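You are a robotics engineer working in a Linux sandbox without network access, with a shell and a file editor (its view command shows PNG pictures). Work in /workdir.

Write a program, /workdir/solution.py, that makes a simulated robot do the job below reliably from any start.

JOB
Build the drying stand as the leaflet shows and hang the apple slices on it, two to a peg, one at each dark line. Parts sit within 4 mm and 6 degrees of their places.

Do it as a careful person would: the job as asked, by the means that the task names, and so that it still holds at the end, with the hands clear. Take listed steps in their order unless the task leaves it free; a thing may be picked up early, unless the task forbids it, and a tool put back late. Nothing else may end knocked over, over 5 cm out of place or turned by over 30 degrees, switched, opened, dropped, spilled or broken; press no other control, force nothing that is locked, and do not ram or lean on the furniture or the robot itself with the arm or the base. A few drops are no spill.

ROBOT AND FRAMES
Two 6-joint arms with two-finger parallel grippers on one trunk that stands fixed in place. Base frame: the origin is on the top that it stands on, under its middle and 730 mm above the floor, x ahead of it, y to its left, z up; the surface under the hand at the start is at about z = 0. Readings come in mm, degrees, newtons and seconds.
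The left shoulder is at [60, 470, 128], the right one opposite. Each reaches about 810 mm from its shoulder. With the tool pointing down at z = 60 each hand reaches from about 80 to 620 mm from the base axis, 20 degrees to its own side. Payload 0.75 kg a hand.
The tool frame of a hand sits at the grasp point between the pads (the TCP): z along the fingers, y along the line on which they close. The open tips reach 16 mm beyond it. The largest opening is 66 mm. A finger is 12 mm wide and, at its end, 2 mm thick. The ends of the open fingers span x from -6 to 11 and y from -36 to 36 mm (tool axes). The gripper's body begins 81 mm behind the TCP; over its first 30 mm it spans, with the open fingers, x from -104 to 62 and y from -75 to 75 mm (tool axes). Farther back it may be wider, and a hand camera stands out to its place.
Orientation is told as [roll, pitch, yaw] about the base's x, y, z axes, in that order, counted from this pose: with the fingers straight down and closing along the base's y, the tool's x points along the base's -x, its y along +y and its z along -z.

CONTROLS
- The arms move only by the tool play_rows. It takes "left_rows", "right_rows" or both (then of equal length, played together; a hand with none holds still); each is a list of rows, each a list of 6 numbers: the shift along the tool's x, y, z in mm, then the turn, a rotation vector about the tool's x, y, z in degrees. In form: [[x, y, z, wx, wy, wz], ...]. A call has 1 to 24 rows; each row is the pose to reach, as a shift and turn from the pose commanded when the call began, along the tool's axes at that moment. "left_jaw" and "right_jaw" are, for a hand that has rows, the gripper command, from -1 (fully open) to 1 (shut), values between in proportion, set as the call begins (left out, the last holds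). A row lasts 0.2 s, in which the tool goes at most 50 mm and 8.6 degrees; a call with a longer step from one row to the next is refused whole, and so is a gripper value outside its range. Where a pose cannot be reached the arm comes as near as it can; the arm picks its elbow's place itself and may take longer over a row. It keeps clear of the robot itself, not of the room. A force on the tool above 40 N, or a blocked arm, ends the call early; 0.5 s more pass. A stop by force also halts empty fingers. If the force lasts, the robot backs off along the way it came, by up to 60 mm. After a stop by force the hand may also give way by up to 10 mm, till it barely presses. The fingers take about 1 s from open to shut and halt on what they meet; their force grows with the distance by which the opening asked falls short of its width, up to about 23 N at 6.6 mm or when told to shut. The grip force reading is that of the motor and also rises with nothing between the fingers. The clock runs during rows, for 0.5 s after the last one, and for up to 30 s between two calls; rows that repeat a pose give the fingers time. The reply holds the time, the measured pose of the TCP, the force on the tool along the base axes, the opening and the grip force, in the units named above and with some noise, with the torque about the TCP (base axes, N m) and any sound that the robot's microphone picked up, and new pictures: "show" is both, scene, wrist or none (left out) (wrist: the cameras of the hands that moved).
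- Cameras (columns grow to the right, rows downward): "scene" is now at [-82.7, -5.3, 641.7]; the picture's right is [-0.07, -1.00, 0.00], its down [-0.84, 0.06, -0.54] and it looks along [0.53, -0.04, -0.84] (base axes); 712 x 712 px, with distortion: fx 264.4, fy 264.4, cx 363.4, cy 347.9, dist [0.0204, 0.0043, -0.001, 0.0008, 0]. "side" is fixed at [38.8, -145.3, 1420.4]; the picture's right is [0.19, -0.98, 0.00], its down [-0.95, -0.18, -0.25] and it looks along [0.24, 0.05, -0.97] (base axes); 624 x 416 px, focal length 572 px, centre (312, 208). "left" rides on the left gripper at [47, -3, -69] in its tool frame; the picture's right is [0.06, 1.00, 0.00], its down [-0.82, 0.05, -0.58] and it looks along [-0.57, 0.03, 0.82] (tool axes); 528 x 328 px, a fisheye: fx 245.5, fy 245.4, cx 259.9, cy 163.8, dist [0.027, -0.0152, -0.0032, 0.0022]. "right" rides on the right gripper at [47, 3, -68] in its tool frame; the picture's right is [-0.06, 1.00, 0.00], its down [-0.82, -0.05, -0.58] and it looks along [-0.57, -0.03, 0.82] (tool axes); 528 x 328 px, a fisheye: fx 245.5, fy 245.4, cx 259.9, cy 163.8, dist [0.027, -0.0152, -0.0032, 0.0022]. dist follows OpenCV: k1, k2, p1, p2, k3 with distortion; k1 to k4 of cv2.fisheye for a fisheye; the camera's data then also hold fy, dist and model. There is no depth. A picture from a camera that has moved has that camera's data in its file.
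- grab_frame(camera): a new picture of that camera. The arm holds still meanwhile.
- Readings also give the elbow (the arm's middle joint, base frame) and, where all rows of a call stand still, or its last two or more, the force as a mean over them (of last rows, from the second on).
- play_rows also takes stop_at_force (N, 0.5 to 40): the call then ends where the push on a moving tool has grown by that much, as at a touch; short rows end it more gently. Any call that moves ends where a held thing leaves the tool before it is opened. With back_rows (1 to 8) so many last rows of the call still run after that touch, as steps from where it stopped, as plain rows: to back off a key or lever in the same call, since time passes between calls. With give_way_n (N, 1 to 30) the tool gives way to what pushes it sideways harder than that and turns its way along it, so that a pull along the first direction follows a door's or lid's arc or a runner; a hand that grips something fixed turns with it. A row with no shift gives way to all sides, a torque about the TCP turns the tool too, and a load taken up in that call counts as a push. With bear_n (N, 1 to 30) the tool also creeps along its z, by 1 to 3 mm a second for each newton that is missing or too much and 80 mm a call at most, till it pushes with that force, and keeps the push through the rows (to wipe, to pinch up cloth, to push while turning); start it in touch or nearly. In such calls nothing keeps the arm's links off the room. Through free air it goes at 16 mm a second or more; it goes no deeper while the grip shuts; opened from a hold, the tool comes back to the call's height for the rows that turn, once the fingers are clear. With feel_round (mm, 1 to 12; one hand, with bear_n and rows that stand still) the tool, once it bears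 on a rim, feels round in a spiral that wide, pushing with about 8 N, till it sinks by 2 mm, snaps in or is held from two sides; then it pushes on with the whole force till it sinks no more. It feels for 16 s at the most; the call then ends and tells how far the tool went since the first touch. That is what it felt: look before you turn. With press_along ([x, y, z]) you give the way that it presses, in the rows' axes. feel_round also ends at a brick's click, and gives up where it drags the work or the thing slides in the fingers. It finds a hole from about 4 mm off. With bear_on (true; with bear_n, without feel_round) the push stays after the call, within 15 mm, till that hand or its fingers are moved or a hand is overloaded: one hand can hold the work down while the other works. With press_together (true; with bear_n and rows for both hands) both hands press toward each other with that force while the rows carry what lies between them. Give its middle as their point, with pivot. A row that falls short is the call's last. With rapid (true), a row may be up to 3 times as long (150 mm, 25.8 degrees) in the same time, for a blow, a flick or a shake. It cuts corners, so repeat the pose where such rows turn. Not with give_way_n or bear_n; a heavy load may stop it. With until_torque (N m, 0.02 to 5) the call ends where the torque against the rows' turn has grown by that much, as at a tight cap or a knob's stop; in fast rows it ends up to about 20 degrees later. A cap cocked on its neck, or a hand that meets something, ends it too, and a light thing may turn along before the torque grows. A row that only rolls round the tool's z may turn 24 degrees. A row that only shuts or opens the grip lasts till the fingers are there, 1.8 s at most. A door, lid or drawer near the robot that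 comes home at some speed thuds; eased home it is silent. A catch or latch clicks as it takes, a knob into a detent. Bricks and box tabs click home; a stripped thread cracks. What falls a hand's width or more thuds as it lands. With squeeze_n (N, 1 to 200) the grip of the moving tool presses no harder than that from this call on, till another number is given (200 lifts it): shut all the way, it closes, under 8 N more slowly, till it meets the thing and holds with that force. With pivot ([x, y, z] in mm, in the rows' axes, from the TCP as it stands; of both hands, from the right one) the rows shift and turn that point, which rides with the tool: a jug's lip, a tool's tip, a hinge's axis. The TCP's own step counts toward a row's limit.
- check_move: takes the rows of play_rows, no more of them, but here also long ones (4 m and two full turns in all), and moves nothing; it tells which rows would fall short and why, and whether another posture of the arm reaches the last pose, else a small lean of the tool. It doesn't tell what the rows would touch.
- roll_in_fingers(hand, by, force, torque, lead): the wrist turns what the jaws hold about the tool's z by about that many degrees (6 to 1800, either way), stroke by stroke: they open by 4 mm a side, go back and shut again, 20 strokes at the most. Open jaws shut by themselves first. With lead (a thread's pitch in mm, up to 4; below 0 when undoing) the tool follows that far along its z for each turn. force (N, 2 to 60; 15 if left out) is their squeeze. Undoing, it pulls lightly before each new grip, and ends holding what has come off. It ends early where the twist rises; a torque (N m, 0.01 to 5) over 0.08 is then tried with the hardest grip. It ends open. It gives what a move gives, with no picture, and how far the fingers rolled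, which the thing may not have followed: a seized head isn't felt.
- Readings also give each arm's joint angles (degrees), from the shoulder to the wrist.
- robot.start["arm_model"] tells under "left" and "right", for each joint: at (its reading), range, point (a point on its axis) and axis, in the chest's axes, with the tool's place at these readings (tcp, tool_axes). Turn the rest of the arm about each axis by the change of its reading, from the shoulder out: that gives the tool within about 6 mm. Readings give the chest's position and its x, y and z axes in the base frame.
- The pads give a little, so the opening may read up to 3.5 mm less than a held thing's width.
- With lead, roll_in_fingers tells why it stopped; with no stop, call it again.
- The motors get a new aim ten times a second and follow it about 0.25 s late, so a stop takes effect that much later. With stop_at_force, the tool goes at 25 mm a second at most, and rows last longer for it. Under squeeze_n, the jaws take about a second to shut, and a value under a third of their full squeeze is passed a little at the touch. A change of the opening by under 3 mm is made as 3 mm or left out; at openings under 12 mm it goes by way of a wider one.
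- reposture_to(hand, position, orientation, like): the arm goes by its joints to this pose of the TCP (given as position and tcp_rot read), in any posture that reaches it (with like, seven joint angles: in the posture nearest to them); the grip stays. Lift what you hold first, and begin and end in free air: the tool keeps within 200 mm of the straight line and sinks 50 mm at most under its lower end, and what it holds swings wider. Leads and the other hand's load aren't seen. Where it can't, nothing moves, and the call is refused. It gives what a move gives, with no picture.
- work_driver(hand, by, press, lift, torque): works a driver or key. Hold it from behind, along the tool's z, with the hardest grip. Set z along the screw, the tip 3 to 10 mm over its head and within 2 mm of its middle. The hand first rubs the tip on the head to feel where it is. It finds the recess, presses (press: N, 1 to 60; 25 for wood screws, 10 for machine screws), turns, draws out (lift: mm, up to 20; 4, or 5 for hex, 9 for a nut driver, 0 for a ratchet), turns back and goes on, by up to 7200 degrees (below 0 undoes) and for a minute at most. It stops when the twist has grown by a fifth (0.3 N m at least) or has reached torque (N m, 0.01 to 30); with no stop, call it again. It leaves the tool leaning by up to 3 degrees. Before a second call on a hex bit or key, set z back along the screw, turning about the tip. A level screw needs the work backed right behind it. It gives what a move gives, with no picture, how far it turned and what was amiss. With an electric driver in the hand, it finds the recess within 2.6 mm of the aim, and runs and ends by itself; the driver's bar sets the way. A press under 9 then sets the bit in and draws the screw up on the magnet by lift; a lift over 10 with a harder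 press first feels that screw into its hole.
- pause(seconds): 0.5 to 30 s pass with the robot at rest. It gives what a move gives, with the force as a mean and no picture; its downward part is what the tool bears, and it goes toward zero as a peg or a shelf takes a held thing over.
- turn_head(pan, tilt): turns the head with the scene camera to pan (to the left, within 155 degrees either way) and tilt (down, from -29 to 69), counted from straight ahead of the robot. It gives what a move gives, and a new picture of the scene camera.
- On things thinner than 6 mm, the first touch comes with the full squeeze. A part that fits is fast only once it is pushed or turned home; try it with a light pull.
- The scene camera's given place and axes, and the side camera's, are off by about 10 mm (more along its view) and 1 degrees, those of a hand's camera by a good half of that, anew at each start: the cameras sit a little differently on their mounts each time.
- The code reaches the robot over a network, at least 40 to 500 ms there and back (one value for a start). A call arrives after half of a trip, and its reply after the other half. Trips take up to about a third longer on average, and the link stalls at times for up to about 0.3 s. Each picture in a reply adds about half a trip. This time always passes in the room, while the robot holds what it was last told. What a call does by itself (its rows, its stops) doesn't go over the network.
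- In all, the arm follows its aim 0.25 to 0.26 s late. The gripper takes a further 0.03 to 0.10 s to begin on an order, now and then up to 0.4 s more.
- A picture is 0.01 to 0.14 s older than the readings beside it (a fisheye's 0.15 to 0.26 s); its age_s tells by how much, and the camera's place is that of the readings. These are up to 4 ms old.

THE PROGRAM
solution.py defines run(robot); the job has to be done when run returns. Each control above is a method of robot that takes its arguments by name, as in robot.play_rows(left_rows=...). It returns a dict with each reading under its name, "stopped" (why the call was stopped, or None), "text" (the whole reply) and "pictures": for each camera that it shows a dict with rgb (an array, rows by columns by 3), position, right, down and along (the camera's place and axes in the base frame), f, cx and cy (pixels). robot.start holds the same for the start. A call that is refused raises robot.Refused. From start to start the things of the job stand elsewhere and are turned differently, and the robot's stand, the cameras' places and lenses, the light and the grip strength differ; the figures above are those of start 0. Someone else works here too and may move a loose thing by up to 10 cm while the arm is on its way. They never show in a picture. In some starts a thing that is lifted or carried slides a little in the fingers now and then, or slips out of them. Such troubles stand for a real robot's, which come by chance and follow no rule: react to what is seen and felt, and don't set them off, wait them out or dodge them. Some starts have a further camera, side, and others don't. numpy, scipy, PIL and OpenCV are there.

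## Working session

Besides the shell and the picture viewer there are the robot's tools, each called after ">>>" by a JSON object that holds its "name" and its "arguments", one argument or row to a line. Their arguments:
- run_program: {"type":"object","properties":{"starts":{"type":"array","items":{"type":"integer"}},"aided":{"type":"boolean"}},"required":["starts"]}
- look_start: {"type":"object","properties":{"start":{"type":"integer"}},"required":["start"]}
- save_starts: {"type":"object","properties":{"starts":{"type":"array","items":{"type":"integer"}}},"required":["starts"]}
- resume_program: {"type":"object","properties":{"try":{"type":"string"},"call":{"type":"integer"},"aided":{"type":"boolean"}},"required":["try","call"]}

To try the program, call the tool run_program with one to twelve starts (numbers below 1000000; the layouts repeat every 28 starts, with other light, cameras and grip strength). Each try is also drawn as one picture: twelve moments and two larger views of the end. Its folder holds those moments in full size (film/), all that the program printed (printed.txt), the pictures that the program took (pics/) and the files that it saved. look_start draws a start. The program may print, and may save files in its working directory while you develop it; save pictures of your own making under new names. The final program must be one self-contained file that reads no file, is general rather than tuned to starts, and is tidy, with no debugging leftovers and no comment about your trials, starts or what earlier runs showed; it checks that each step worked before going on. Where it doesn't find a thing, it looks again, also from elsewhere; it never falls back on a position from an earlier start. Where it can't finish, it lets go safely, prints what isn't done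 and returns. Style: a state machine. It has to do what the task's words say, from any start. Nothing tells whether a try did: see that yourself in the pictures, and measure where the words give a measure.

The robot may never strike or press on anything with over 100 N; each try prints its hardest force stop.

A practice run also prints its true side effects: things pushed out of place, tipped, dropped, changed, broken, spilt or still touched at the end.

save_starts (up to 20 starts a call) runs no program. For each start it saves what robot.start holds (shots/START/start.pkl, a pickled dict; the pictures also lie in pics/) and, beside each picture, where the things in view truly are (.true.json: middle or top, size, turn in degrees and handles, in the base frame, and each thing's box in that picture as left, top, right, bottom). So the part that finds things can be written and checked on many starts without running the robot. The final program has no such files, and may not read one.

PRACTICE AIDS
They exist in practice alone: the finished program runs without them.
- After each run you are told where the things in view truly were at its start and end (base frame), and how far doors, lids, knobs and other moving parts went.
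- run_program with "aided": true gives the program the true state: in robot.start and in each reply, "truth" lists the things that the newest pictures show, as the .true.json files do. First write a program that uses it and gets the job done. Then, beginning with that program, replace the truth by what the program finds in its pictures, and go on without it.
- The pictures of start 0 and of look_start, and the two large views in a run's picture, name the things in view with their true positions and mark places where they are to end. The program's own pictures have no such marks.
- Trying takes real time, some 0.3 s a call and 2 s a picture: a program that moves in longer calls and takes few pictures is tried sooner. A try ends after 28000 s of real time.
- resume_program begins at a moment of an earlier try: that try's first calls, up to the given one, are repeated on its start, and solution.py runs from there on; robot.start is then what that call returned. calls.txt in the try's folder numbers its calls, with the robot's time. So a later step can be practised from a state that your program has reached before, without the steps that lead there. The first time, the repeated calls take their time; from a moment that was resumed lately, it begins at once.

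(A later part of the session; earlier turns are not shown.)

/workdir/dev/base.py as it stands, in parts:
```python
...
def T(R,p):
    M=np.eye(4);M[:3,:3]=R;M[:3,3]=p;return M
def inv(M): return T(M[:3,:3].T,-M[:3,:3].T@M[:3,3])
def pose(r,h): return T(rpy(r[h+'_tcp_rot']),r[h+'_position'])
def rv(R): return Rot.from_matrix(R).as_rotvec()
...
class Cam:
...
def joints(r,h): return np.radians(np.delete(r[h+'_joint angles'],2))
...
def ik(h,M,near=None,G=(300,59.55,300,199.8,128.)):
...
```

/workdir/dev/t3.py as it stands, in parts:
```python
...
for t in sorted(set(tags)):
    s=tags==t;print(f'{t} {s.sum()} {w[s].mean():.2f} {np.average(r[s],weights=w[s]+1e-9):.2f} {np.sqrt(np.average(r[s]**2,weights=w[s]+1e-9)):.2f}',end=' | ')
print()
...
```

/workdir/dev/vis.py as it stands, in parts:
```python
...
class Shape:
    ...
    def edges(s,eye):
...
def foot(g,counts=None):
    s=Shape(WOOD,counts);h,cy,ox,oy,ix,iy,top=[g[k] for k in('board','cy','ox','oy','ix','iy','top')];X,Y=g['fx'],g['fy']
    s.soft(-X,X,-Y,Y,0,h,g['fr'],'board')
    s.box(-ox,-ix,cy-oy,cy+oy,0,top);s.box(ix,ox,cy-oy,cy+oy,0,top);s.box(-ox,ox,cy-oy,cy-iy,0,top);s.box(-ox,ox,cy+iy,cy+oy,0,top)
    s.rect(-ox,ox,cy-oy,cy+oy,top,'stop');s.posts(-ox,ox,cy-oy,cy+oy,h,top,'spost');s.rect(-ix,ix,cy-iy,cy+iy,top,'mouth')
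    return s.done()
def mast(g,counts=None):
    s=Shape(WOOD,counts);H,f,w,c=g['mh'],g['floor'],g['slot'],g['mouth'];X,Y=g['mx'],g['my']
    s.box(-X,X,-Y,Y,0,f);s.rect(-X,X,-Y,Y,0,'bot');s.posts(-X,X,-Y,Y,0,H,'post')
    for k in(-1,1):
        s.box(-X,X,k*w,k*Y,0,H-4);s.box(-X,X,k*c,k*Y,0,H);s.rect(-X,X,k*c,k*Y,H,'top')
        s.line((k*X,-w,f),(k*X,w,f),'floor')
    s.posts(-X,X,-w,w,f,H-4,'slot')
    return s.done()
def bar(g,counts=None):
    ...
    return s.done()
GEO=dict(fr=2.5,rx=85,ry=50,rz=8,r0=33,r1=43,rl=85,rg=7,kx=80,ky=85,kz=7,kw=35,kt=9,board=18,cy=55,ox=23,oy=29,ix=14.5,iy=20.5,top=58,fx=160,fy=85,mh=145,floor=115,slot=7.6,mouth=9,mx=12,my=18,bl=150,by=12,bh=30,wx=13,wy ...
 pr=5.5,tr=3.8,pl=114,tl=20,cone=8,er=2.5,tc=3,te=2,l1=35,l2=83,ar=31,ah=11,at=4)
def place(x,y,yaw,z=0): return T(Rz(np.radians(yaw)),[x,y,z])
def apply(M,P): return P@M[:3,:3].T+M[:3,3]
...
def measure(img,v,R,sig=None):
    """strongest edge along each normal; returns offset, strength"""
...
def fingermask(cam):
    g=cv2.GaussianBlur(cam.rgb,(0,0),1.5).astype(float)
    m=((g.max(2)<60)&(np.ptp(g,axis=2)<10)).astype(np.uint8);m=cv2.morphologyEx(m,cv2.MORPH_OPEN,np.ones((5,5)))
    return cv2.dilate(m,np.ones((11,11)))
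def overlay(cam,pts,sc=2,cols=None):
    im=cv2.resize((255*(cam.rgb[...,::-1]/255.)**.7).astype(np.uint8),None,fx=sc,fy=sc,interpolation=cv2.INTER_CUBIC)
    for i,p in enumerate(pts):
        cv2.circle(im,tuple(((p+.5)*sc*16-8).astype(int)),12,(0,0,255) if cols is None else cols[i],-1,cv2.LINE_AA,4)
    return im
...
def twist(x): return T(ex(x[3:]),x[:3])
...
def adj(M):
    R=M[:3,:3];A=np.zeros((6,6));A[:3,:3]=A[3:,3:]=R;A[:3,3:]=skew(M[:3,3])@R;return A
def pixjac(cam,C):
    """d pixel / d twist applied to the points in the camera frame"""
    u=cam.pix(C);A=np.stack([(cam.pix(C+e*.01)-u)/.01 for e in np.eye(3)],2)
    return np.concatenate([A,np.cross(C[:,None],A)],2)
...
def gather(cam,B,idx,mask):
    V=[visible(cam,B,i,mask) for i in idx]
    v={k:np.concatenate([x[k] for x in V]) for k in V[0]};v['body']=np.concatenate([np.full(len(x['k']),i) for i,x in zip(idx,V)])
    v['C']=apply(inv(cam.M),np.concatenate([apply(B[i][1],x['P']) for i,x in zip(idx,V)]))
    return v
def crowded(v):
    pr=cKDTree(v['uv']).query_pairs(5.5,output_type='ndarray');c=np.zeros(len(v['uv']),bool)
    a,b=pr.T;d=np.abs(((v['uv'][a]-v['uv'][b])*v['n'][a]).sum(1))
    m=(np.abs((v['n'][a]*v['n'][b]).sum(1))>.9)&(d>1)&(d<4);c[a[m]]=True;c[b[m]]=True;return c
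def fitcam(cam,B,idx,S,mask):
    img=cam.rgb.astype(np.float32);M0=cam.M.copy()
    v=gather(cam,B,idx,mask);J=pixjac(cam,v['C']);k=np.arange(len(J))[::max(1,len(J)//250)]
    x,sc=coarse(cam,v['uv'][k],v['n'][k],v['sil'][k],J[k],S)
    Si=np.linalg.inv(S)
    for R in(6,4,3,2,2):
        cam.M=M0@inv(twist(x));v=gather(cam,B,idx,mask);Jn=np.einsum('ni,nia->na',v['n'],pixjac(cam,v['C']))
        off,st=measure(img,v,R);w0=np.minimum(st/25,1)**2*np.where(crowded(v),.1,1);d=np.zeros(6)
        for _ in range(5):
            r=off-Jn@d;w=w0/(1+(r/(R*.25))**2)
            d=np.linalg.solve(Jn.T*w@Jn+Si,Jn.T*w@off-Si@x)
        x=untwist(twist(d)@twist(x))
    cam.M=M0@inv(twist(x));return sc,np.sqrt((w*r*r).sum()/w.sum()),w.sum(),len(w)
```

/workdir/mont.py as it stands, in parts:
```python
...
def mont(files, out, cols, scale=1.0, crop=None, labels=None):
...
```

```bash
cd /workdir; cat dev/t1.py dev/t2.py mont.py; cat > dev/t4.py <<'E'
from base import *
np.set_printoptions(precision=2,suppress=True,linewidth=200)
L=pickle.load(open('/workdir/runs/007_start12/log.pkl','rb'))
for n,k,r in L[-44:]:
    M=pose(r,'right');q=np.degrees(joints(r,'right'))
    if 'cmd' in k: C=k['cmd']
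    qc=np.degrees(ik('right',C))
    print(n,round(r['clock'],1),'cmd',C[:3,3],'err',M[:3,3]-C[:3,3],'dq',q-qc,'F',np.array(r['right_wrist_force']))
print(L[-1][2]['text'])
E
cd dev; python t4.py
```

```text
from vis import *
import sys;sys.path.insert(0,'/workdir');from mont import mont
L=pickle.load(open('/workdir/runs/006_start4/log.pkl','rb'))
V=[(h,r,p) for n,k,r in L[1:] for h,p in r.get('pictures',{}).items() if h!='scene']
g=dict(GEO)
B=[(foot(g),place(467,-132,-2)),(mast(g),place(226,223,-19)),(bar(g),place(159,-98,71))]
for x,y in((321,165),(323,122),(326,81),(329,39)): B.append((peg(g),place(x,y,-86,27)@place(0,47,0)))
for x,y in((358,-296),(353,-376),(402,-299),(397,-379),(446,-302),(441,-382),(490,-305),(485,-385)): B.append((apple(g),place(x,y,-94,38)))
if __name__=='__main__':
  ims=[]
  for j in (0,4,7,10,11,15,22,25,27):
    h,r,p=V[j];c=Cam(p);m=fingermask(c)
    ims.append(overlay(c,np.concatenate([visible(c,B,i,m)['uv'] for i in range(len(B))]),1.2))
  mont(ims,'/workdir/v/a.png',3)
from t1 import *
from scipy.optimize import least_squares
np.set_printoptions(precision=2,suppress=True,linewidth=200)
A=adj(T(np.eye(3),[0,0,83.]));S=A@np.diag([7,7,7,.04,.04,.04])**2@A.T
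use={0:[2,0],1:[2,0],2:[2,0],3:[2,0],4:[2,0],5:[2],6:[2],7:[0],8:[0],9:[0],10:[0,2],11:[0],12:[0,2],13:[0]+list(range(7,15)),14:[0]+list(range(7,15)),15:[0]+list(range(7,15)),16:[0]+list(range(7,15)),17:[0]+list(range(7,15))}
for j in range(22,27): use[j]=[3,4,5,6,2,0]
for j in range(27,32): use[j]=[1,3,4,5,6,2]
cams={};ims=[]
for j,idx in use.items():
    h,r,p=V[j];c=Cam(p);m=fingermask(c);M0=c.M
    o=fitcam(c,B,idx,S,m);cams[j]=(c,m,idx)
    D=inv(pose(r,h))@c.M@inv(M0)@pose(r,h)
    print(j,np.array(o),D[:3,3],np.degrees(rv(D[:3,:3])))
    ims.append(overlay(c,gather(c,B,idx,m)['uv'],.7))
mont(ims,'/workdir/v/a.png',5)
pickle.dump({j:(c.M,idx) for j,(c,m,idx) in cams.items()},open('/workdir/v/cams.pkl','wb'))
import sys, cv2, numpy as np
def mont(files, out, cols, scale=1.0, crop=None, labels=None):
    ims=[]
    for i,f in enumerate(files):
        im=cv2.imread(f) if isinstance(f,str) else f
        if crop: im=im[crop[1]:crop[3],crop[0]:crop[2]]
        im=cv2.resize(im,None,fx=scale,fy=scale,interpolation=cv2.INTER_CUBIC if scale>1 else cv2.INTER_AREA)
        lab=labels[i] if labels else (f[-28:] if isinstance(f,str) else str(i))
        cv2.putText(im,lab,(3,12),0,0.4,(0,0,0),3);cv2.putText(im,lab,(3,12),0,0.4,(0,255,255),1)
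        ims.append(im)
    h=max(i.shape[0] for i in ims); w=max(i.shape[1] for i in ims)
    rows=(len(ims)+cols-1)//cols
    M=np.zeros((rows*h,cols*w,3),np.uint8)
    for k,im in enumerate(ims):
        M[(k//cols)*h:(k//cols)*h+im.shape[0],(k%cols)*w:(k%cols)*w+im.shape[1]]=im
    cv2.imwrite(out,M)
if __name__=='__main__':
    mont(sys.argv[4:],sys.argv[1],int(sys.argv[2]),float(sys.argv[3]))
play_rows 144.6 cmd [ 293.44 -202.03  140.43] err [-0.74 -1.27 -4.23] dq [-0.11  0.51  0.21  0.1   0.06 -0.09] F [-0.9  0.   0.2]
play_rows 146.0 cmd [ 293.44 -202.03  140.43] err [-0.54 -1.17 -4.63] dq [-0.11  0.51  0.31  0.1  -0.04 -0.69] F [0.7 2.3 1.1]
pause 147.1 cmd [ 293.44 -202.03  140.43] err [-0.54 -1.27 -4.73] dq [-0.11  0.51  0.31  0.1  -0.04 -0.69] F [0.7 1.8 1.4]
pause 148.1 cmd [ 293.44 -202.03  140.43] err [-0.64 -1.37 -4.83] dq [-0.11  0.51  0.31  0.1  -0.04 -0.69] F [0.4 0.5 1.1]
pause 149.7 cmd [ 293.44 -202.03  140.43] err [-0.74 -1.47 -5.03] dq [-0.11  0.51  0.41  0.1  -0.04 -0.69] F [-0.4 -0.8  1. ]
pause 152.2 cmd [ 293.44 -202.03  140.43] err [-0.74 -1.57 -5.13] dq [-0.11  0.51  0.41  0.1  -0.04 -0.69] F [-0.9 -0.1  0.2]
pause 156.8 cmd [ 293.44 -202.03  140.43] err [-0.74 -1.87 -5.33] dq [-0.11  0.51  0.41  0.1  -0.04 -0.69] F [-0.1 -0.3  0.4]
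pause 165.4 cmd [ 293.44 -202.03  140.43] err [-0.84 -1.97 -5.63] dq [-0.11  0.51  0.41  0.1  -0.04 -0.59] F [-1.  -0.9  0.3]
play_rows 166.5 cmd [ 294.94 -202.03  140.43] err [-2.44 -2.07 -5.63] dq [ 0.09  0.34  0.62  0.07  0.04 -0.38] F [-2.1 -0.7 -0.6]
play_rows 167.7 cmd [ 296.44 -202.03  140.43] err [-3.14 -2.27 -5.63] dq [ 0.08  0.27  0.82  0.05  0.02 -0.18] F [-2.5 -3.  -0.9]
play_rows 168.8 cmd [ 297.94 -202.03  140.43] err [-4.74 -2.47 -6.43] dq [ 0.28  0.19  0.93  0.02 -0.01 -0.07] F [-4.9 -3.9 -1.4]
play_rows 170.0 cmd [ 299.44 -202.03  140.43] err [-4.84 -2.97 -7.33] dq [ 0.27  0.21  1.03 -0.01 -0.03 -0.07] F [-4.1 -2.4 -1.6]
play_rows 171.2 cmd [ 300.94 -202.03  140.43] err [-4.74 -2.67 -7.13] dq [ 0.27  0.24  1.14  0.07 -0.05 -0.06] F [-5.4 -3.5 -0.8]
play_rows 172.3 cmd [ 302.44 -202.03  140.43] err [-5.24 -2.57 -7.33] dq [ 0.36  0.26  1.15  0.04 -0.08  0.04] F [-3.6 -2.9 -1.7]
play_rows 173.5 cmd [ 300.94 -202.03  140.43] err [-3.54 -2.47 -7.23] dq [ 0.17  0.44  0.84  0.07 -0.05 -0.16] F [-2.8 -2.3 -0.6]
play_rows 174.7 cmd [ 299.44 -202.03  140.43] err [-2.04 -2.37 -7.13] dq [-0.03  0.61  0.63  0.09 -0.03 -0.37] F [-0.3  0.6  0.1]
play_rows 175.8 cmd [ 297.94 -202.03  140.43] err [-0.54 -2.37 -7.13] dq [-0.22  0.79  0.43  0.12 -0.01 -0.57] F [0.8 0.3 0.6]
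play_rows 177.0 cmd [ 296.44 -202.03  140.43] err [ 0.86 -2.37 -7.13] dq [-0.42  0.97  0.22  0.15  0.02 -0.68] F [3.6 3.9 0.7]
play_rows 178.2 cmd [ 294.94 -202.03  140.43] err [ 1.76 -2.07 -7.33] dq [-0.51  1.14  0.12  0.17  0.04 -0.68] F [3.8 2.9 0.8]
play_rows 179.3 cmd [ 293.44 -202.03  140.43] err [ 1.56 -2.07 -7.33] dq [-0.51  1.11  0.11  0.2   0.06 -0.69] F [ 5.1  5.  -0.4]
play_rows 180.5 cmd [ 293.44 -200.53  140.43] err [ 0.76 -2.77 -7.33] dq [-0.48  0.91  0.35  0.22  0.02 -0.66] F [ 2.5  1.8 -0.9]
play_rows 181.7 cmd [ 293.44 -199.03  140.43] err [ 0.26 -3.87 -7.33] dq [-0.54  0.7   0.6   0.24 -0.02 -0.73] F [ 0.7 -1.3 -1.4]
play_rows 182.8 cmd [ 293.44 -197.53  140.43] err [-0.84 -4.77 -7.33] dq [-0.51  0.49  0.84  0.26  0.04 -0.7 ] F [-0.8 -1.9 -1. ]
play_rows 184.0 cmd [ 293.44 -196.03  140.43] err [-1.84 -5.07 -7.43] dq [-0.47  0.28  0.99  0.18 -0.   -0.67] F [-1.2 -3.2 -1.5]
play_rows 185.1 cmd [ 293.44 -194.53  140.43] err [-1.74 -5.57 -6.43] dq [-0.43  0.17  1.04  0.2   0.05 -0.64] F [-2.1 -4.9 -2.1]
play_rows 186.4 cmd [ 293.44 -193.03  140.43] err [-1.64 -5.87 -6.63] dq [-0.49  0.16  1.08  0.22  0.01 -0.7 ] F [-3.2 -4.4 -1.5]
play_rows 187.5 cmd [ 293.44 -194.53  140.43] err [-1.54 -4.17 -6.53] dq [-0.33  0.37  0.84  0.2   0.05 -0.54] F [-2.5 -3.2 -0.7]
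play_rows 188.7 cmd [ 293.44 -196.03  140.43] err [-1.54 -2.57 -6.43] dq [-0.17  0.58  0.59  0.18  0.1  -0.37] F [ 0.1  0.  -0.5]
play_rows 189.8 cmd [ 293.44 -197.53  140.43] err [-1.54 -1.17 -6.43] dq [-0.01  0.79  0.34  0.16  0.14 -0.2 ] F [-0.1  1.8  0.6]
play_rows 191.0 cmd [ 293.44 -199.03  140.43] err [-1.54  0.23 -6.43] dq [ 0.16  1.    0.1   0.14  0.18 -0.13] F [0.9 3.6 1.1]
play_rows 192.2 cmd [ 293.44 -200.53  140.43] err [-1.34  0.03 -7.43] dq [ 0.12  1.11  0.05  0.12  0.22 -0.26] F [3.5 5.4 0.8]
play_rows 193.3 cmd [ 293.44 -202.03  140.43] err [-1.74  0.23 -7.53] dq [ 0.19  1.11  0.11  0.1   0.16 -0.19] F [3.7 6.5 1.1]
play_rows 194.5 cmd [ 293.44 -202.03  141.93] err [-1.44 -0.27 -9.03] dq [ 0.09  1.2   0.31  0.09 -0.02 -0.28] F [ 2.8  3.3 -0.8]
play_rows 195.6 cmd [ 293.44 -202.03  143.43] err [ -1.94  -0.67 -10.53] dq [ 0.09  1.29  0.52  0.09 -0.21 -0.27] F [ 1.8  3.4 -1.8]
play_rows 196.8 cmd [ 293.44 -202.03  144.93] err [ -2.54  -1.57 -11.33] dq [ 0.09  1.27  0.72  0.08 -0.1  -0.26] F [ 0.1  2.1 -2.8]
play_rows 198.0 cmd [ 293.44 -202.03  146.43] err [ -3.04  -2.57 -12.33] dq [ 0.09  1.25  0.82  0.08 -0.08 -0.25] F [-0.9  1.6 -3.6]
play_rows 199.1 cmd [ 293.44 -202.03  147.93] err [ -3.24  -2.67 -12.93] dq [ 0.09  1.33  0.93  0.07 -0.07 -0.24] F [-0.6  0.3 -3.5]
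play_rows 200.3 cmd [ 293.44 -202.03  149.43] err [ -3.64  -3.17 -13.03] dq [ 0.09  1.21  1.14  0.07 -0.06 -0.22] F [-0.4 -0.6 -3.6]
play_rows 201.5 cmd [ 293.44 -202.03  147.93] err [ -3.44  -2.97 -11.23] dq [ 0.09  1.03  0.83  0.07  0.23 -0.24] F [-0.2 -0.4 -2.9]
play_rows 202.7 cmd [ 293.44 -202.03  146.43] err [-2.54 -2.17 -9.23] dq [ 0.09  0.95  0.62  0.08  0.12 -0.25] F [ 0.2  0.4 -1.5]
play_rows 203.9 cmd [ 293.44 -202.03  144.93] err [-1.84 -1.47 -7.63] dq [ 0.09  0.87  0.42  0.08  0.1  -0.26] F [0.3 2.8 0.8]
play_rows 205.0 cmd [ 293.44 -202.03  143.43] err [-1.24 -0.47 -6.13] dq [-0.01  0.79  0.22  0.09  0.09 -0.27] F [1.8 1.8 1.4]
play_rows 206.2 cmd [ 293.44 -202.03  141.93] err [-0.84 -0.17 -4.73] dq [-0.01  0.7   0.01  0.09  0.18 -0.28] F [1.6 3.4 0.9]
play_rows 207.3 cmd [ 293.44 -202.03  140.43] err [-1.14 -0.57 -4.43] dq [-0.01  0.61  0.11  0.1   0.16 -0.29] F [2.2 2.4 1.3]
clock: 207.3
left_position: [329.6, 420.1, 254.9]
left_tcp_rot: [0.3, 1.0, 0.0]
left_wrist_force: [-0.1, 0.2, -0.3]
left_mean force: [-0.08, -0.21, -0.06]
left_torque: [-0.03, 0.0, -0.02]
left_grip_width: 66.0
left_grasp_force: 0.0
left_joint angles: [10.5, -15.2, 0.0, 101.1, -0.1, 95.2, 10.5]
left_elbow: [39.0, 474.0, 433.0]
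right_position: [292.3, -202.6, 136.0]
right_tcp_rot: [-0.6, -6.1, 38.7]
right_wrist_force: [2.2, 2.4, 1.3]
right_mean force: [1.79, 2.73, 1.82]
right_torque: [-0.07, 0.05, -0.08]
right_grip_width: 66.0
right_grasp_force: 0.1
right_joint angles: [50.0, -1.9, 0.0, 110.4, -2.0, 65.7, 12.1]
right_elbow: [92.1, -432.0, 430.2]
right joints allow a turn about the tool's z of: [160.0, -180.0]
chest position: [0.0, -0.0, 128.3]
chest axes: [[1.0, 0.0, 0.0], [0.0, 1.0, 0.0], [0.0, 0.0, 1.0]]
head pan, tilt: [-17.4, 67.6]
```

View /workdir/start0/pics/000_scene.png

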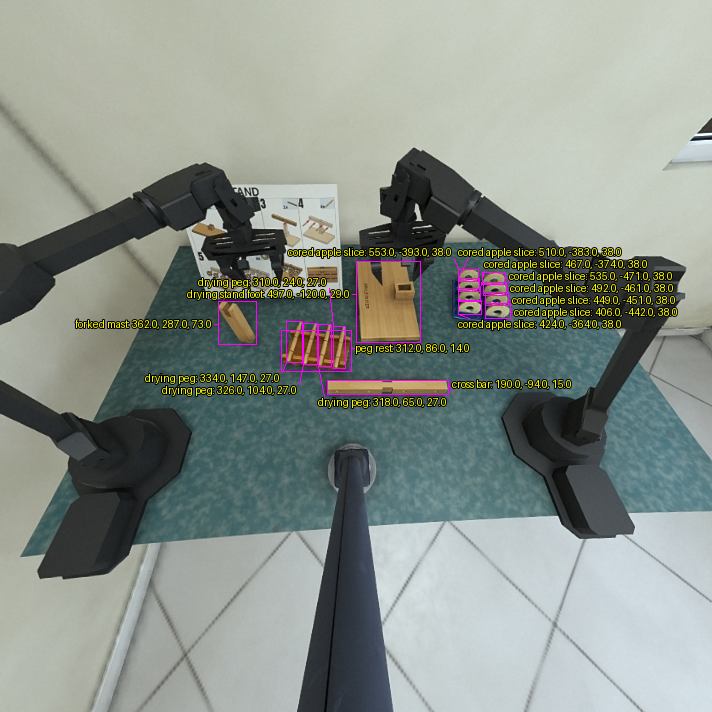

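```bash
cd /workdir/dev; python - <<'E'
import re
s=open('vis.py').read()
i=s.index('GEO=dict(');j=s.index('def place')
s=s[:i]+'''GEO=dict(fr=2.5,rx=85,ry=50,rz=7.7,r0=34.4,r1=44.5,rl=85,rg=7.3,kx=80,ky=85,kz=7,kw=32.5,kt=8,board=18,cy=55,ox=22.4,oy=28.4,ix=14.1,iy=20.2,top=56,fx=160,fy=85,mh=145,floor=115,slot=7.4,mouth=8.8,mx=12,my=18,bl=150,by=12,bh=30,wx=12.5,wy=7,h1=45,h2=125,hz=15,hr=4.1,
 pr=5.5,tr=4,pl=112,tl=22,cone=5,er=3,tc=3,te=2,l1=36,l2=82,ar=31.2,ah=11.3,at=4)
'''+s[j:]
open('vis.py','w').write(s)
E
cat > t5.py <<'E'
from vis import *
import sys;sys.path.insert(0,'/workdir');from mont import mont
np.set_printoptions(precision=2,suppress=True,linewidth=200)
L=pickle.load(open('/workdir/runs/007_start12/log.pkl','rb'))
V=[(h,r,p) for n,k,r in L[1:] for h,p in r.get('pictures',{}).items() if h!='scene']
g=dict(GEO)
B=[(foot(g),place(315,-176,-88)),(mast(g),place(129,-4,40)),(bar(g),place(46,-124,-164))]
if __name__=='__main__':
  A=adj(T(np.eye(3),[0,0,83.]));S=A@np.diag([7,7,7,.04,.04,.04])**2@A.T
  cams={};ims=[]
  for j in range(5,49):
    h,r,p=V[j];c=Cam(p);m=fingermask(c);M0=c.M
    o=fitcam(c,B,[0],S,m);cams[j]=c.M
    D=inv(pose(r,h))@c.M@inv(M0)@pose(r,h)
    print(j,np.array(o),D[:3,3],np.degrees(rv(D[:3,:3])))
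    ims.append(overlay(c,gather(c,B,[0],m)['uv'],.6))
  mont(ims[:36],'/workdir/v/a.png',6)
  pickle.dump(cams,open('/workdir/v/cams7.pkl','wb'))
E
python t5.py; cat ../shots/0/pics/000_scene.true.json | head -c 1500
```

```text
5 [  0.78   0.24  82.45 171.  ] [-2.68 -1.96  2.22] [-1.33  1.41 -3.6 ]
6 [  0.76   0.23  83.22 166.  ] [-0.9  -1.28  4.41] [-1.4   1.5  -3.14]
7 [  0.95   0.22 176.61 252.  ] [ 0.7  -0.41  0.22] [-0.96  0.53 -2.9 ]
8 [  1.05   0.23 209.07 260.  ] [-2.81  2.46  1.65] [-0.34 -0.52 -2.91]
9 [  0.8    0.28  98.27 177.  ] [-3.19 -0.56  3.96] [-1.11  1.49 -3.03]
10 [  1.1    0.22 197.9  252.  ] [ 0.8  -4.1  -0.39] [-0.59  1.76 -2.85]
11 [  0.78   0.32 159.31 263.  ] [ 1.33 -4.76  1.03] [-0.64  1.81 -3.33]
12 [  1.02   0.25 147.63 199.  ] [-1.37 -6.98  0.28] [-0.25  2.25 -2.77]
13 [  1.     0.29 174.16 274.  ] [-5.57 -9.26 -0.92] [ 0.11  2.7  -3.  ]
14 [  1.08   0.23 169.49 217.  ] [-6.23 -9.88 -1.55] [-0.04  3.05 -2.55]
15 [  1.06   0.3  146.95 211.  ] [-1.35 -7.41 -1.01] [-0.1   2.51 -2.95]
16 [  0.95   0.25 152.32 213.  ] [ 0.98 -2.37  1.2 ] [-0.71  1.37 -3.17]
17 [  1.11   0.22 175.71 214.  ] [-2.1  -9.28 -1.18] [ 0.01  2.04 -2.94]
18 [  1.06   0.21 202.91 253.  ] [-1.29 -8.45 -0.73] [ 0.02  1.85 -2.96]
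19 [  1.02   0.32 165.42 255.  ] [-4.01 -7.99  0.06] [ 0.86  1.55 -3.06]
20 [  1.07   0.24 241.13 310.  ] [-5.14 -6.91 -1.97] [ 1.21  1.42 -2.91]
21 [  0.94   0.32 128.54 214.  ] [ 0.41 -8.26  1.28] [-1.34  2.32 -2.82]
22 [  1.02   0.24 142.17 208.  ] [ -5.66 -10.24  -3.62] [-0.02  2.82 -2.46]
23 [  1.04   0.32 126.46 204.  ] [-5.22 -9.42 -2.32] [-0.32  2.94 -2.42]
24 [  1.02   0.28 167.71 252.  ] [-4.19 -6.41  3.12] [ 1.    0.17 -2.88]
25 [  1.02   0.22 210.38 262.  ] [-4.81 -4.7   0.02] [ 1.56  0.8  -2.9 ]
26 [  1.05   0.32 156.98 240.  ] [-5.34 -9.75 -0.86] [ 0.22  2.49 -2.71]
27 [  0.99   0.22 161.57 212.  ] [-0.13 -5.31  0.54] [-0.27  2.04 -2.84]
28 [  0.92   0.25 165.63 246.  ] [ 0.8  -3.33  1.44] [-0.9   1.41 -3.15]
29 [  0.99   0.25 159.39 240.  ] [ 0.5  -1.09 -0.32] [-0.89  1.13 -3.14]
30 [  0.95   0.22 169.4  225.  ] [-0.45 -0.82 -0.85] [-0.95  0.85 -3.12]
31 [  0.97   0.22 178.98 248.  ] [ 0.86 -0.32  0.2 ] [-0.93  0.75 -2.93]
32 [  1.12   0.2  171.91 203.  ] [ 3.37 -2.21  0.02] [-0.79  0.94 -2.53]
33 [  1.04   0.22 155.55 186.  ] [ 3.43 -4.37 -0.24] [-0.62  1.24 -2.6 ]
34 [  0.89   0.27 224.98 328.  ] [ 0.97 -1.05  0.16] [-0.96  0.49 -3.17]
35 [  1.08   0.23 169.39 234.  ] [ 1.03 -0.02 -0.27] [-0.89  0.9  -2.8 ]
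36 [  0.94   0.28 138.83 214.  ] [-1.59  0.74 -0.45] [-0.57  0.   -2.59]
37 [  0.94   0.28 183.26 282.  ] [-3.5  -8.42  0.02] [-0.15  2.68 -2.91]
38 [  0.93   0.26 187.29 280.  ] [-3.68 -8.38  0.05] [-0.11  2.71 -2.88]
39 [  0.94   0.27 188.07 284.  ] [-3.52 -8.52  0.1 ] [-0.11  2.71 -2.89]
40 [  0.94   0.27 181.72 275.  ] [-3.36 -8.63  0.2 ] [-0.1   2.66 -2.89]
41 [  0.97   0.29 186.98 282.  ] [-3.48 -8.48 -0.23] [-0.1   2.72 -2.89]
42 [  0.95   0.29 180.02 276.  ] [-3.47 -8.36  0.11] [-0.07  2.67 -2.87]
43 [  0.95   0.28 178.5  274.  ] [-3.42 -8.42  0.16] [-0.06  2.64 -2.88]
44 [  0.95   0.27 181.44 275.  ] [-3.3  -8.28 -0.09] [-0.05  2.64 -2.88]
45 [  0.95   0.27 181.23 275.  ] [-3.49 -8.2  -0.12] [-0.06  2.68 -2.86]
46 [  0.94   0.27 177.   274.  ] [-3.47 -8.67 -0.01] [-0.11  2.7  -2.87]
47 [  0.94   0.27 182.67 275.  ] [-3.28 -8.44  0.01] [-0.05  2.67 -2.89]
48 [  0.94   0.28 182.35 279.  ] [-3.29 -8.59 -0.16] [-0.08  2.67 -2.87]
{"time_s": 0.0, "things": [{"name": "drying stand foot", "centre": [497.0, -120.0, 29.0], "size": [320.0, 170.0, 58.0], "yaw": 180.0, "tilt": 0, "foot_top_z": [0.0, 58.0], "box": [356, 261, 420, 342]}, {"name": "forked mast", "centre": [362.0, 287.0, 73.0], "size": [24.0, 36.0, 145.0], "yaw": 162.0, "tilt": 0, "foot_top_z": [0.0, 145.0], "box": [218, 301, 256, 344]}, {"name": "cross bar", "centre": [190.0, -94.0, 15.0], "size": [300.0, 24.0, 30.0], "yaw": 88.0, "tilt": 0, "foot_top_z": [0.0, 30.0], "box": [327, 380, 448, 394]}, {"name": "drying peg", "centre": [334.0, 147.0, 27.0], "size": [11.0, 11.0, 134.0], "yaw": -101.0, "tilt": 90, "foot_top_z": [21.0, 34.0], "box": [286, 321, 302, 362]}, {"name": "cored apple slice", "centre": [424.0, -364.0, 38.0], "size": [62.0, 62.0, 8.0], "yaw": -103.0, "tilt": 90, "foot_top_z": [0.0, 76.0], "box":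 [458, 300, 481, 314]}, {"name": "cored apple slice", "centre": [406.0, -442.0, 38.0], "size": [62.0, 62.0, 8.0], "yaw": -103.0, "tilt": 90, "foot_top_z": [0.0, 76.0], "box": [485, 303, 510, 318]}, {"name": "drying peg", "centre": [326.0, 104.0, 27.0], "size": [11.0, 11.0, 134.0], "yaw": -101.0, "tilt": 90, "foot_top_z": [21.0, 34.0], "box": [303, 323, 317, 364]}, {"name": "cored apple slice", "centre": [467.0, -374.0, 38.0], "size": [62.0, 62.0, 8.0], "yaw": -103.0, "tilt": 90, "foot_top_z": [0.0, 76.0], "box": [458, 288, 480, 301]}, {"name": "cored apple slice", "centre": [449.0, -451.0, 38.0], "size": [62.0, 62.0, 8.0], "yaw": -103.0, "
```

View /workdir/v/a.png

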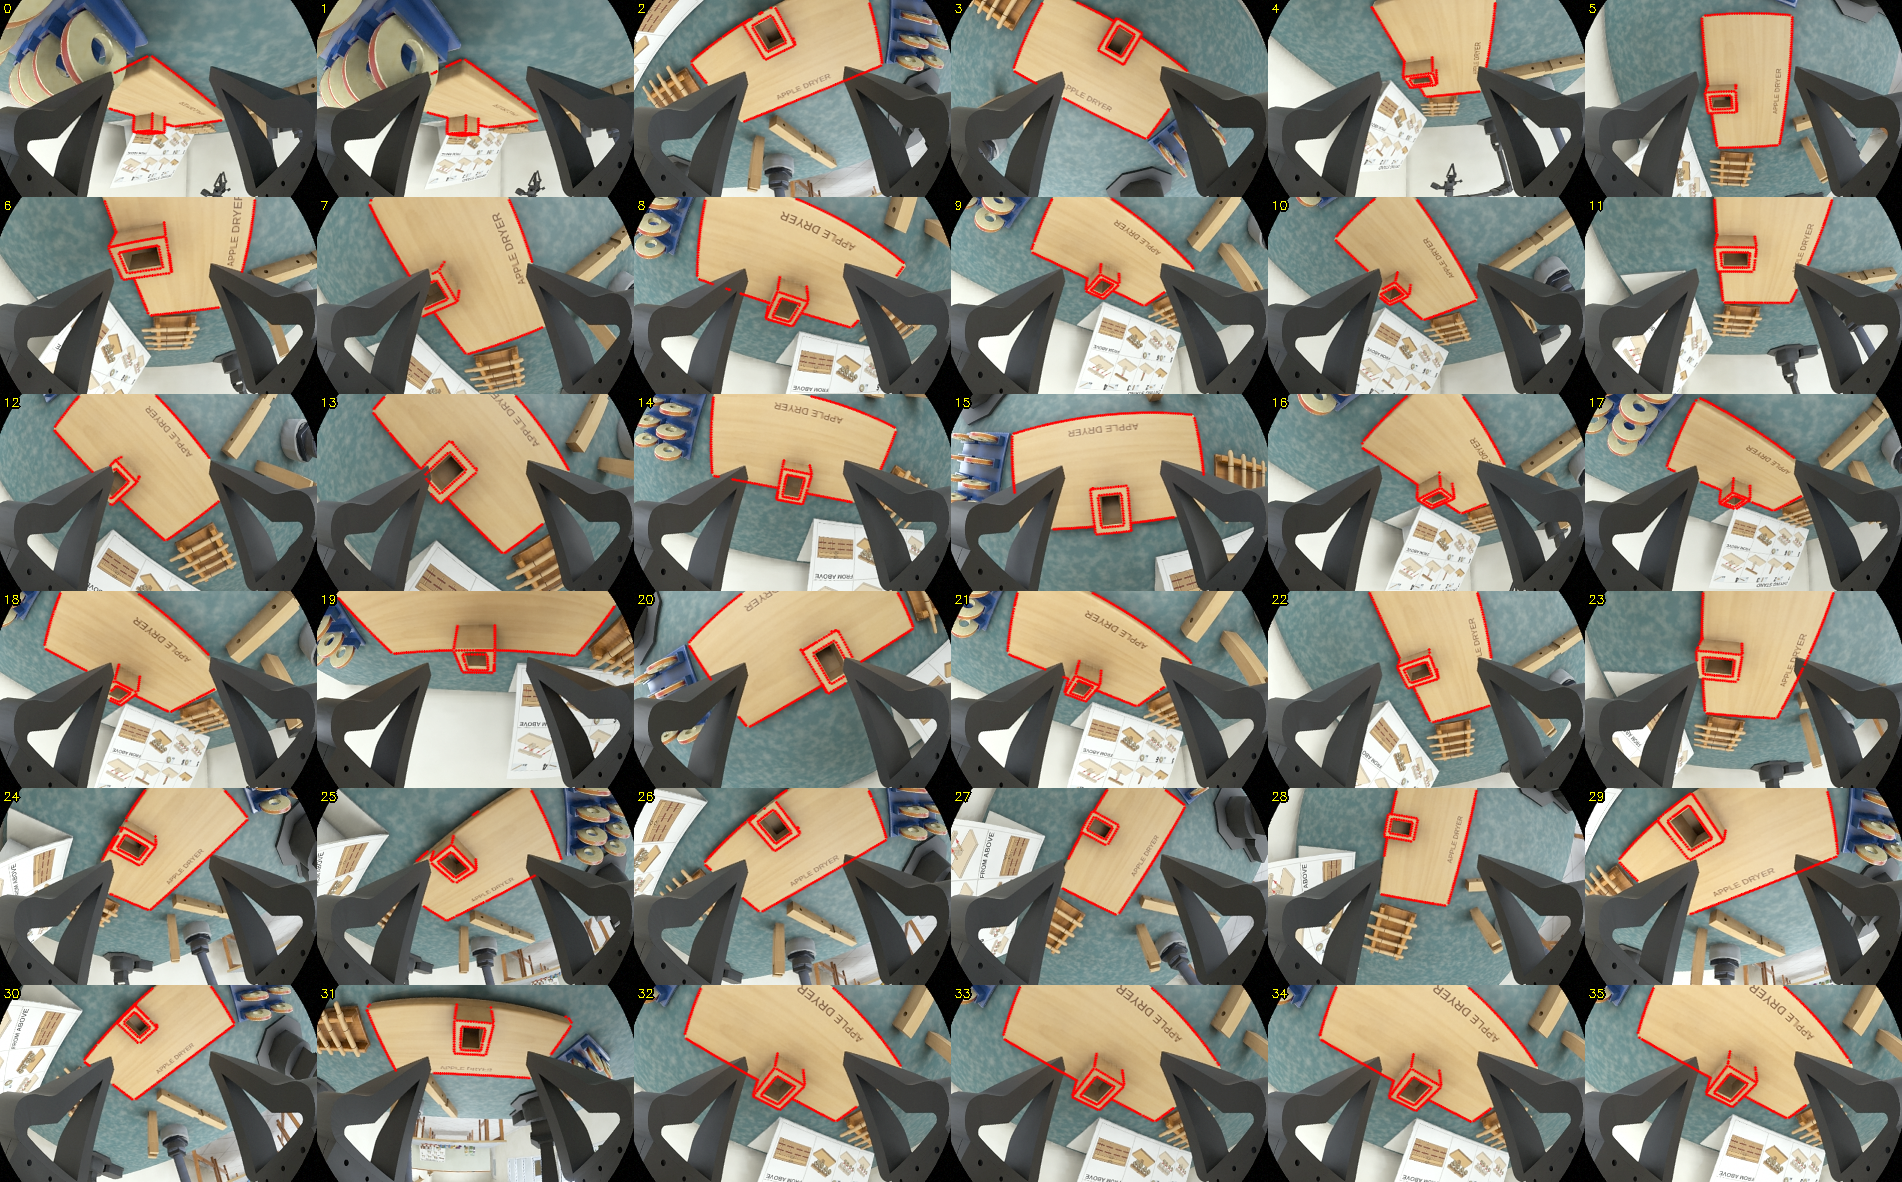

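```bash
cd /workdir/dev; cat > t6.py <<'E'
from t5 import *
D=pickle.load(open('/workdir/v/cams7.pkl','rb'))
cams={j:Cam(V[j][2],M) for j,M in D.items() if j<40}
masks={j:fingermask(c) for j,c in cams.items()}
keys=['board','cy','ox','oy','ix','iy','top','fy','fr'];nk=len(keys);N=nk+6*len(cams)+4
M0=B[0][1]
g['top']=58;g['board']=20
for it,R in enumerate((4,3,3,2,2,2,2)):
    sh=foot(g);B[0]=(sh,M0);pert={k:foot({**g,k:g[k]+.01},sh.n) for k in keys}
    rows=[];offs=[];ws=[];tags=[]
    for ci,(j,c) in enumerate(cams.items()):
        v=gather(c,B,[0],masks[j]);Jn=np.einsum('ni,nia->na',v['n'],pixjac(c,v['C']));off,st=measure(c.rgb.astype(np.float32),v,R)
        w=np.minimum(st/25,1)**2*np.where(crowded(v),.02,1)
        J=np.zeros((len(w),N));J[:,nk+6*ci:nk+6*ci+6]=Jn;e=((v['uv']-c.c)*v['n']).sum(1);J[:,-4]=e/100;J[:,-3]=v['sil'];J[:,-2]=v['n'][:,0];J[:,-1]=v['n'][:,1]
        X=inv(c.M)@M0;eye=inv(X)[:3,3];P0=sh.edges(eye)[0][v['k']]
        for a,k in enumerate(keys):
            dP=(pert[k].edges(eye)[0][v['k']]-P0)/.01;J[:,a]=(Jn[:,:3]*(dP@X[:3,:3].T)).sum(1)
        rows.append(J);offs.append(off);ws.append(w);tags.append(np.array([sh.names[t]+(str(t) if sh.names[t]=='board' else '') for t in sh.tag[v['k']]]))
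    J=np.concatenate(rows);off=np.concatenate(offs);w0=np.concatenate(ws);tags=np.concatenate(tags)
    pr=np.full(N,1e-4);pr[:nk]=.2;pr[keys.index('top')]=1e6;pr[-4:]=1e9 if it<6 else 1e-3
    d=np.zeros(N)
    for _ in range(4):
        r=off-J@d;w=w0/(1+(r/(R*.3))**2);d=np.linalg.solve(J.T*w@J+np.diag(pr),J.T*w@off)
    print(it,np.sqrt((w*r*r).sum()/w.sum()),d[-4:],{k:round(float(g[k]+d[a]),2) for a,k in enumerate(keys)})
    if it==6: break
    for a,k in enumerate(keys): g[k]+=d[a]
    for ci,(j,c) in enumerate(cams.items()): c.M=c.M@inv(twist(d[nk+6*ci:nk+6*ci+6]))
for t in sorted(set(tags)):
    s=tags==t;print(f'{t} {s.sum()} {w[s].mean():.2f} {np.average(r[s],weights=w[s]+1e-9):.2f} {np.sqrt(np.average(r[s]**2,weights=w[s]+1e-9)):.2f}',end=' | ')
pickle.dump(({j:c.M for j,c in cams.items()},g),open('/workdir/v/cams7b.pkl','wb'))
mont([overlay(cams[j],gather(cams[j],B,[0],masks[j])['uv'],4)[y:y+600,x:x+900] for j,x,y in((5,600,300),(24,500,100),(36,600,0),(34,300,0))],'/workdir/v/a.png',2)
E
python t6.py
```

```text
0 0.37442119665838713 [ 0.  0.  0. -0.] {'board': 23.24, 'cy': 54.94, 'ox': 22.44, 'oy': 28.4, 'ix': 13.64, 'iy': 19.74, 'top': 58.0, 'fy': 84.93, 'fr': 4.26}
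1 0.2976784812074036 [ 0.  0.  0. -0.] {'board': 24.9, 'cy': 54.96, 'ox': 22.45, 'oy': 28.48, 'ix': 13.42, 'iy': 19.67, 'top': 58.0, 'fy': 85.04, 'fr': 6.13}
2 0.3059234520595754 [ 0.  0.  0. -0.] {'board': 25.01, 'cy': 54.98, 'ox': 22.42, 'oy': 28.51, 'ix': 13.0, 'iy': 19.57, 'top': 58.0, 'fy': 85.03, 'fr': 6.05}
3 0.23518898759088464 [ 0.  0.  0. -0.] {'board': 24.96, 'cy': 55.03, 'ox': 22.41, 'oy': 28.54, 'ix': 12.7, 'iy': 19.85, 'top': 58.0, 'fy': 85.03, 'fr': 6.02}
4 0.22128182422092893 [0. 0. 0. 0.] {'board': 24.85, 'cy': 55.18, 'ox': 22.42, 'oy': 28.56, 'ix': 12.27, 'iy': 20.03, 'top': 58.0, 'fy': 84.99, 'fr': 5.56}
5 0.21564668607908277 [0. 0. 0. 0.] {'board': 24.87, 'cy': 55.18, 'ox': 22.42, 'oy': 28.56, 'ix': 12.16, 'iy': 20.08, 'top': 58.0, 'fy': 85.0, 'fr': 5.57}
6 0.2140107760713069 [0.16 0.2  0.61 0.49] {'board': 24.77, 'cy': 55.21, 'ox': 22.44, 'oy': 28.55, 'ix': 12.18, 'iy': 20.1, 'top': 58.0, 'fy': 84.94, 'fr': 5.52}
board0 433 0.98 -0.01 0.09 | board1 1305 0.95 0.00 0.08 | board10 2 1.00 0.01 0.04 | board11 7 0.73 0.27 0.36 | board2 82 0.64 0.05 0.24 | board3 1384 0.87 -0.01 0.14 | board5 58 0.71 -0.03 0.18 | board6 753 0.85 0.00 0.11 | board7 652 0.97 0.00 0.10 | board8 9 0.77 0.24 0.33 | board9 4 0.67 0.03 0.42 | mouth 1136 0.50 -0.01 0.54 | spost 439 0.61 -0.04 0.28 | stop 1777 0.74 0.02 0.20 | 
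```

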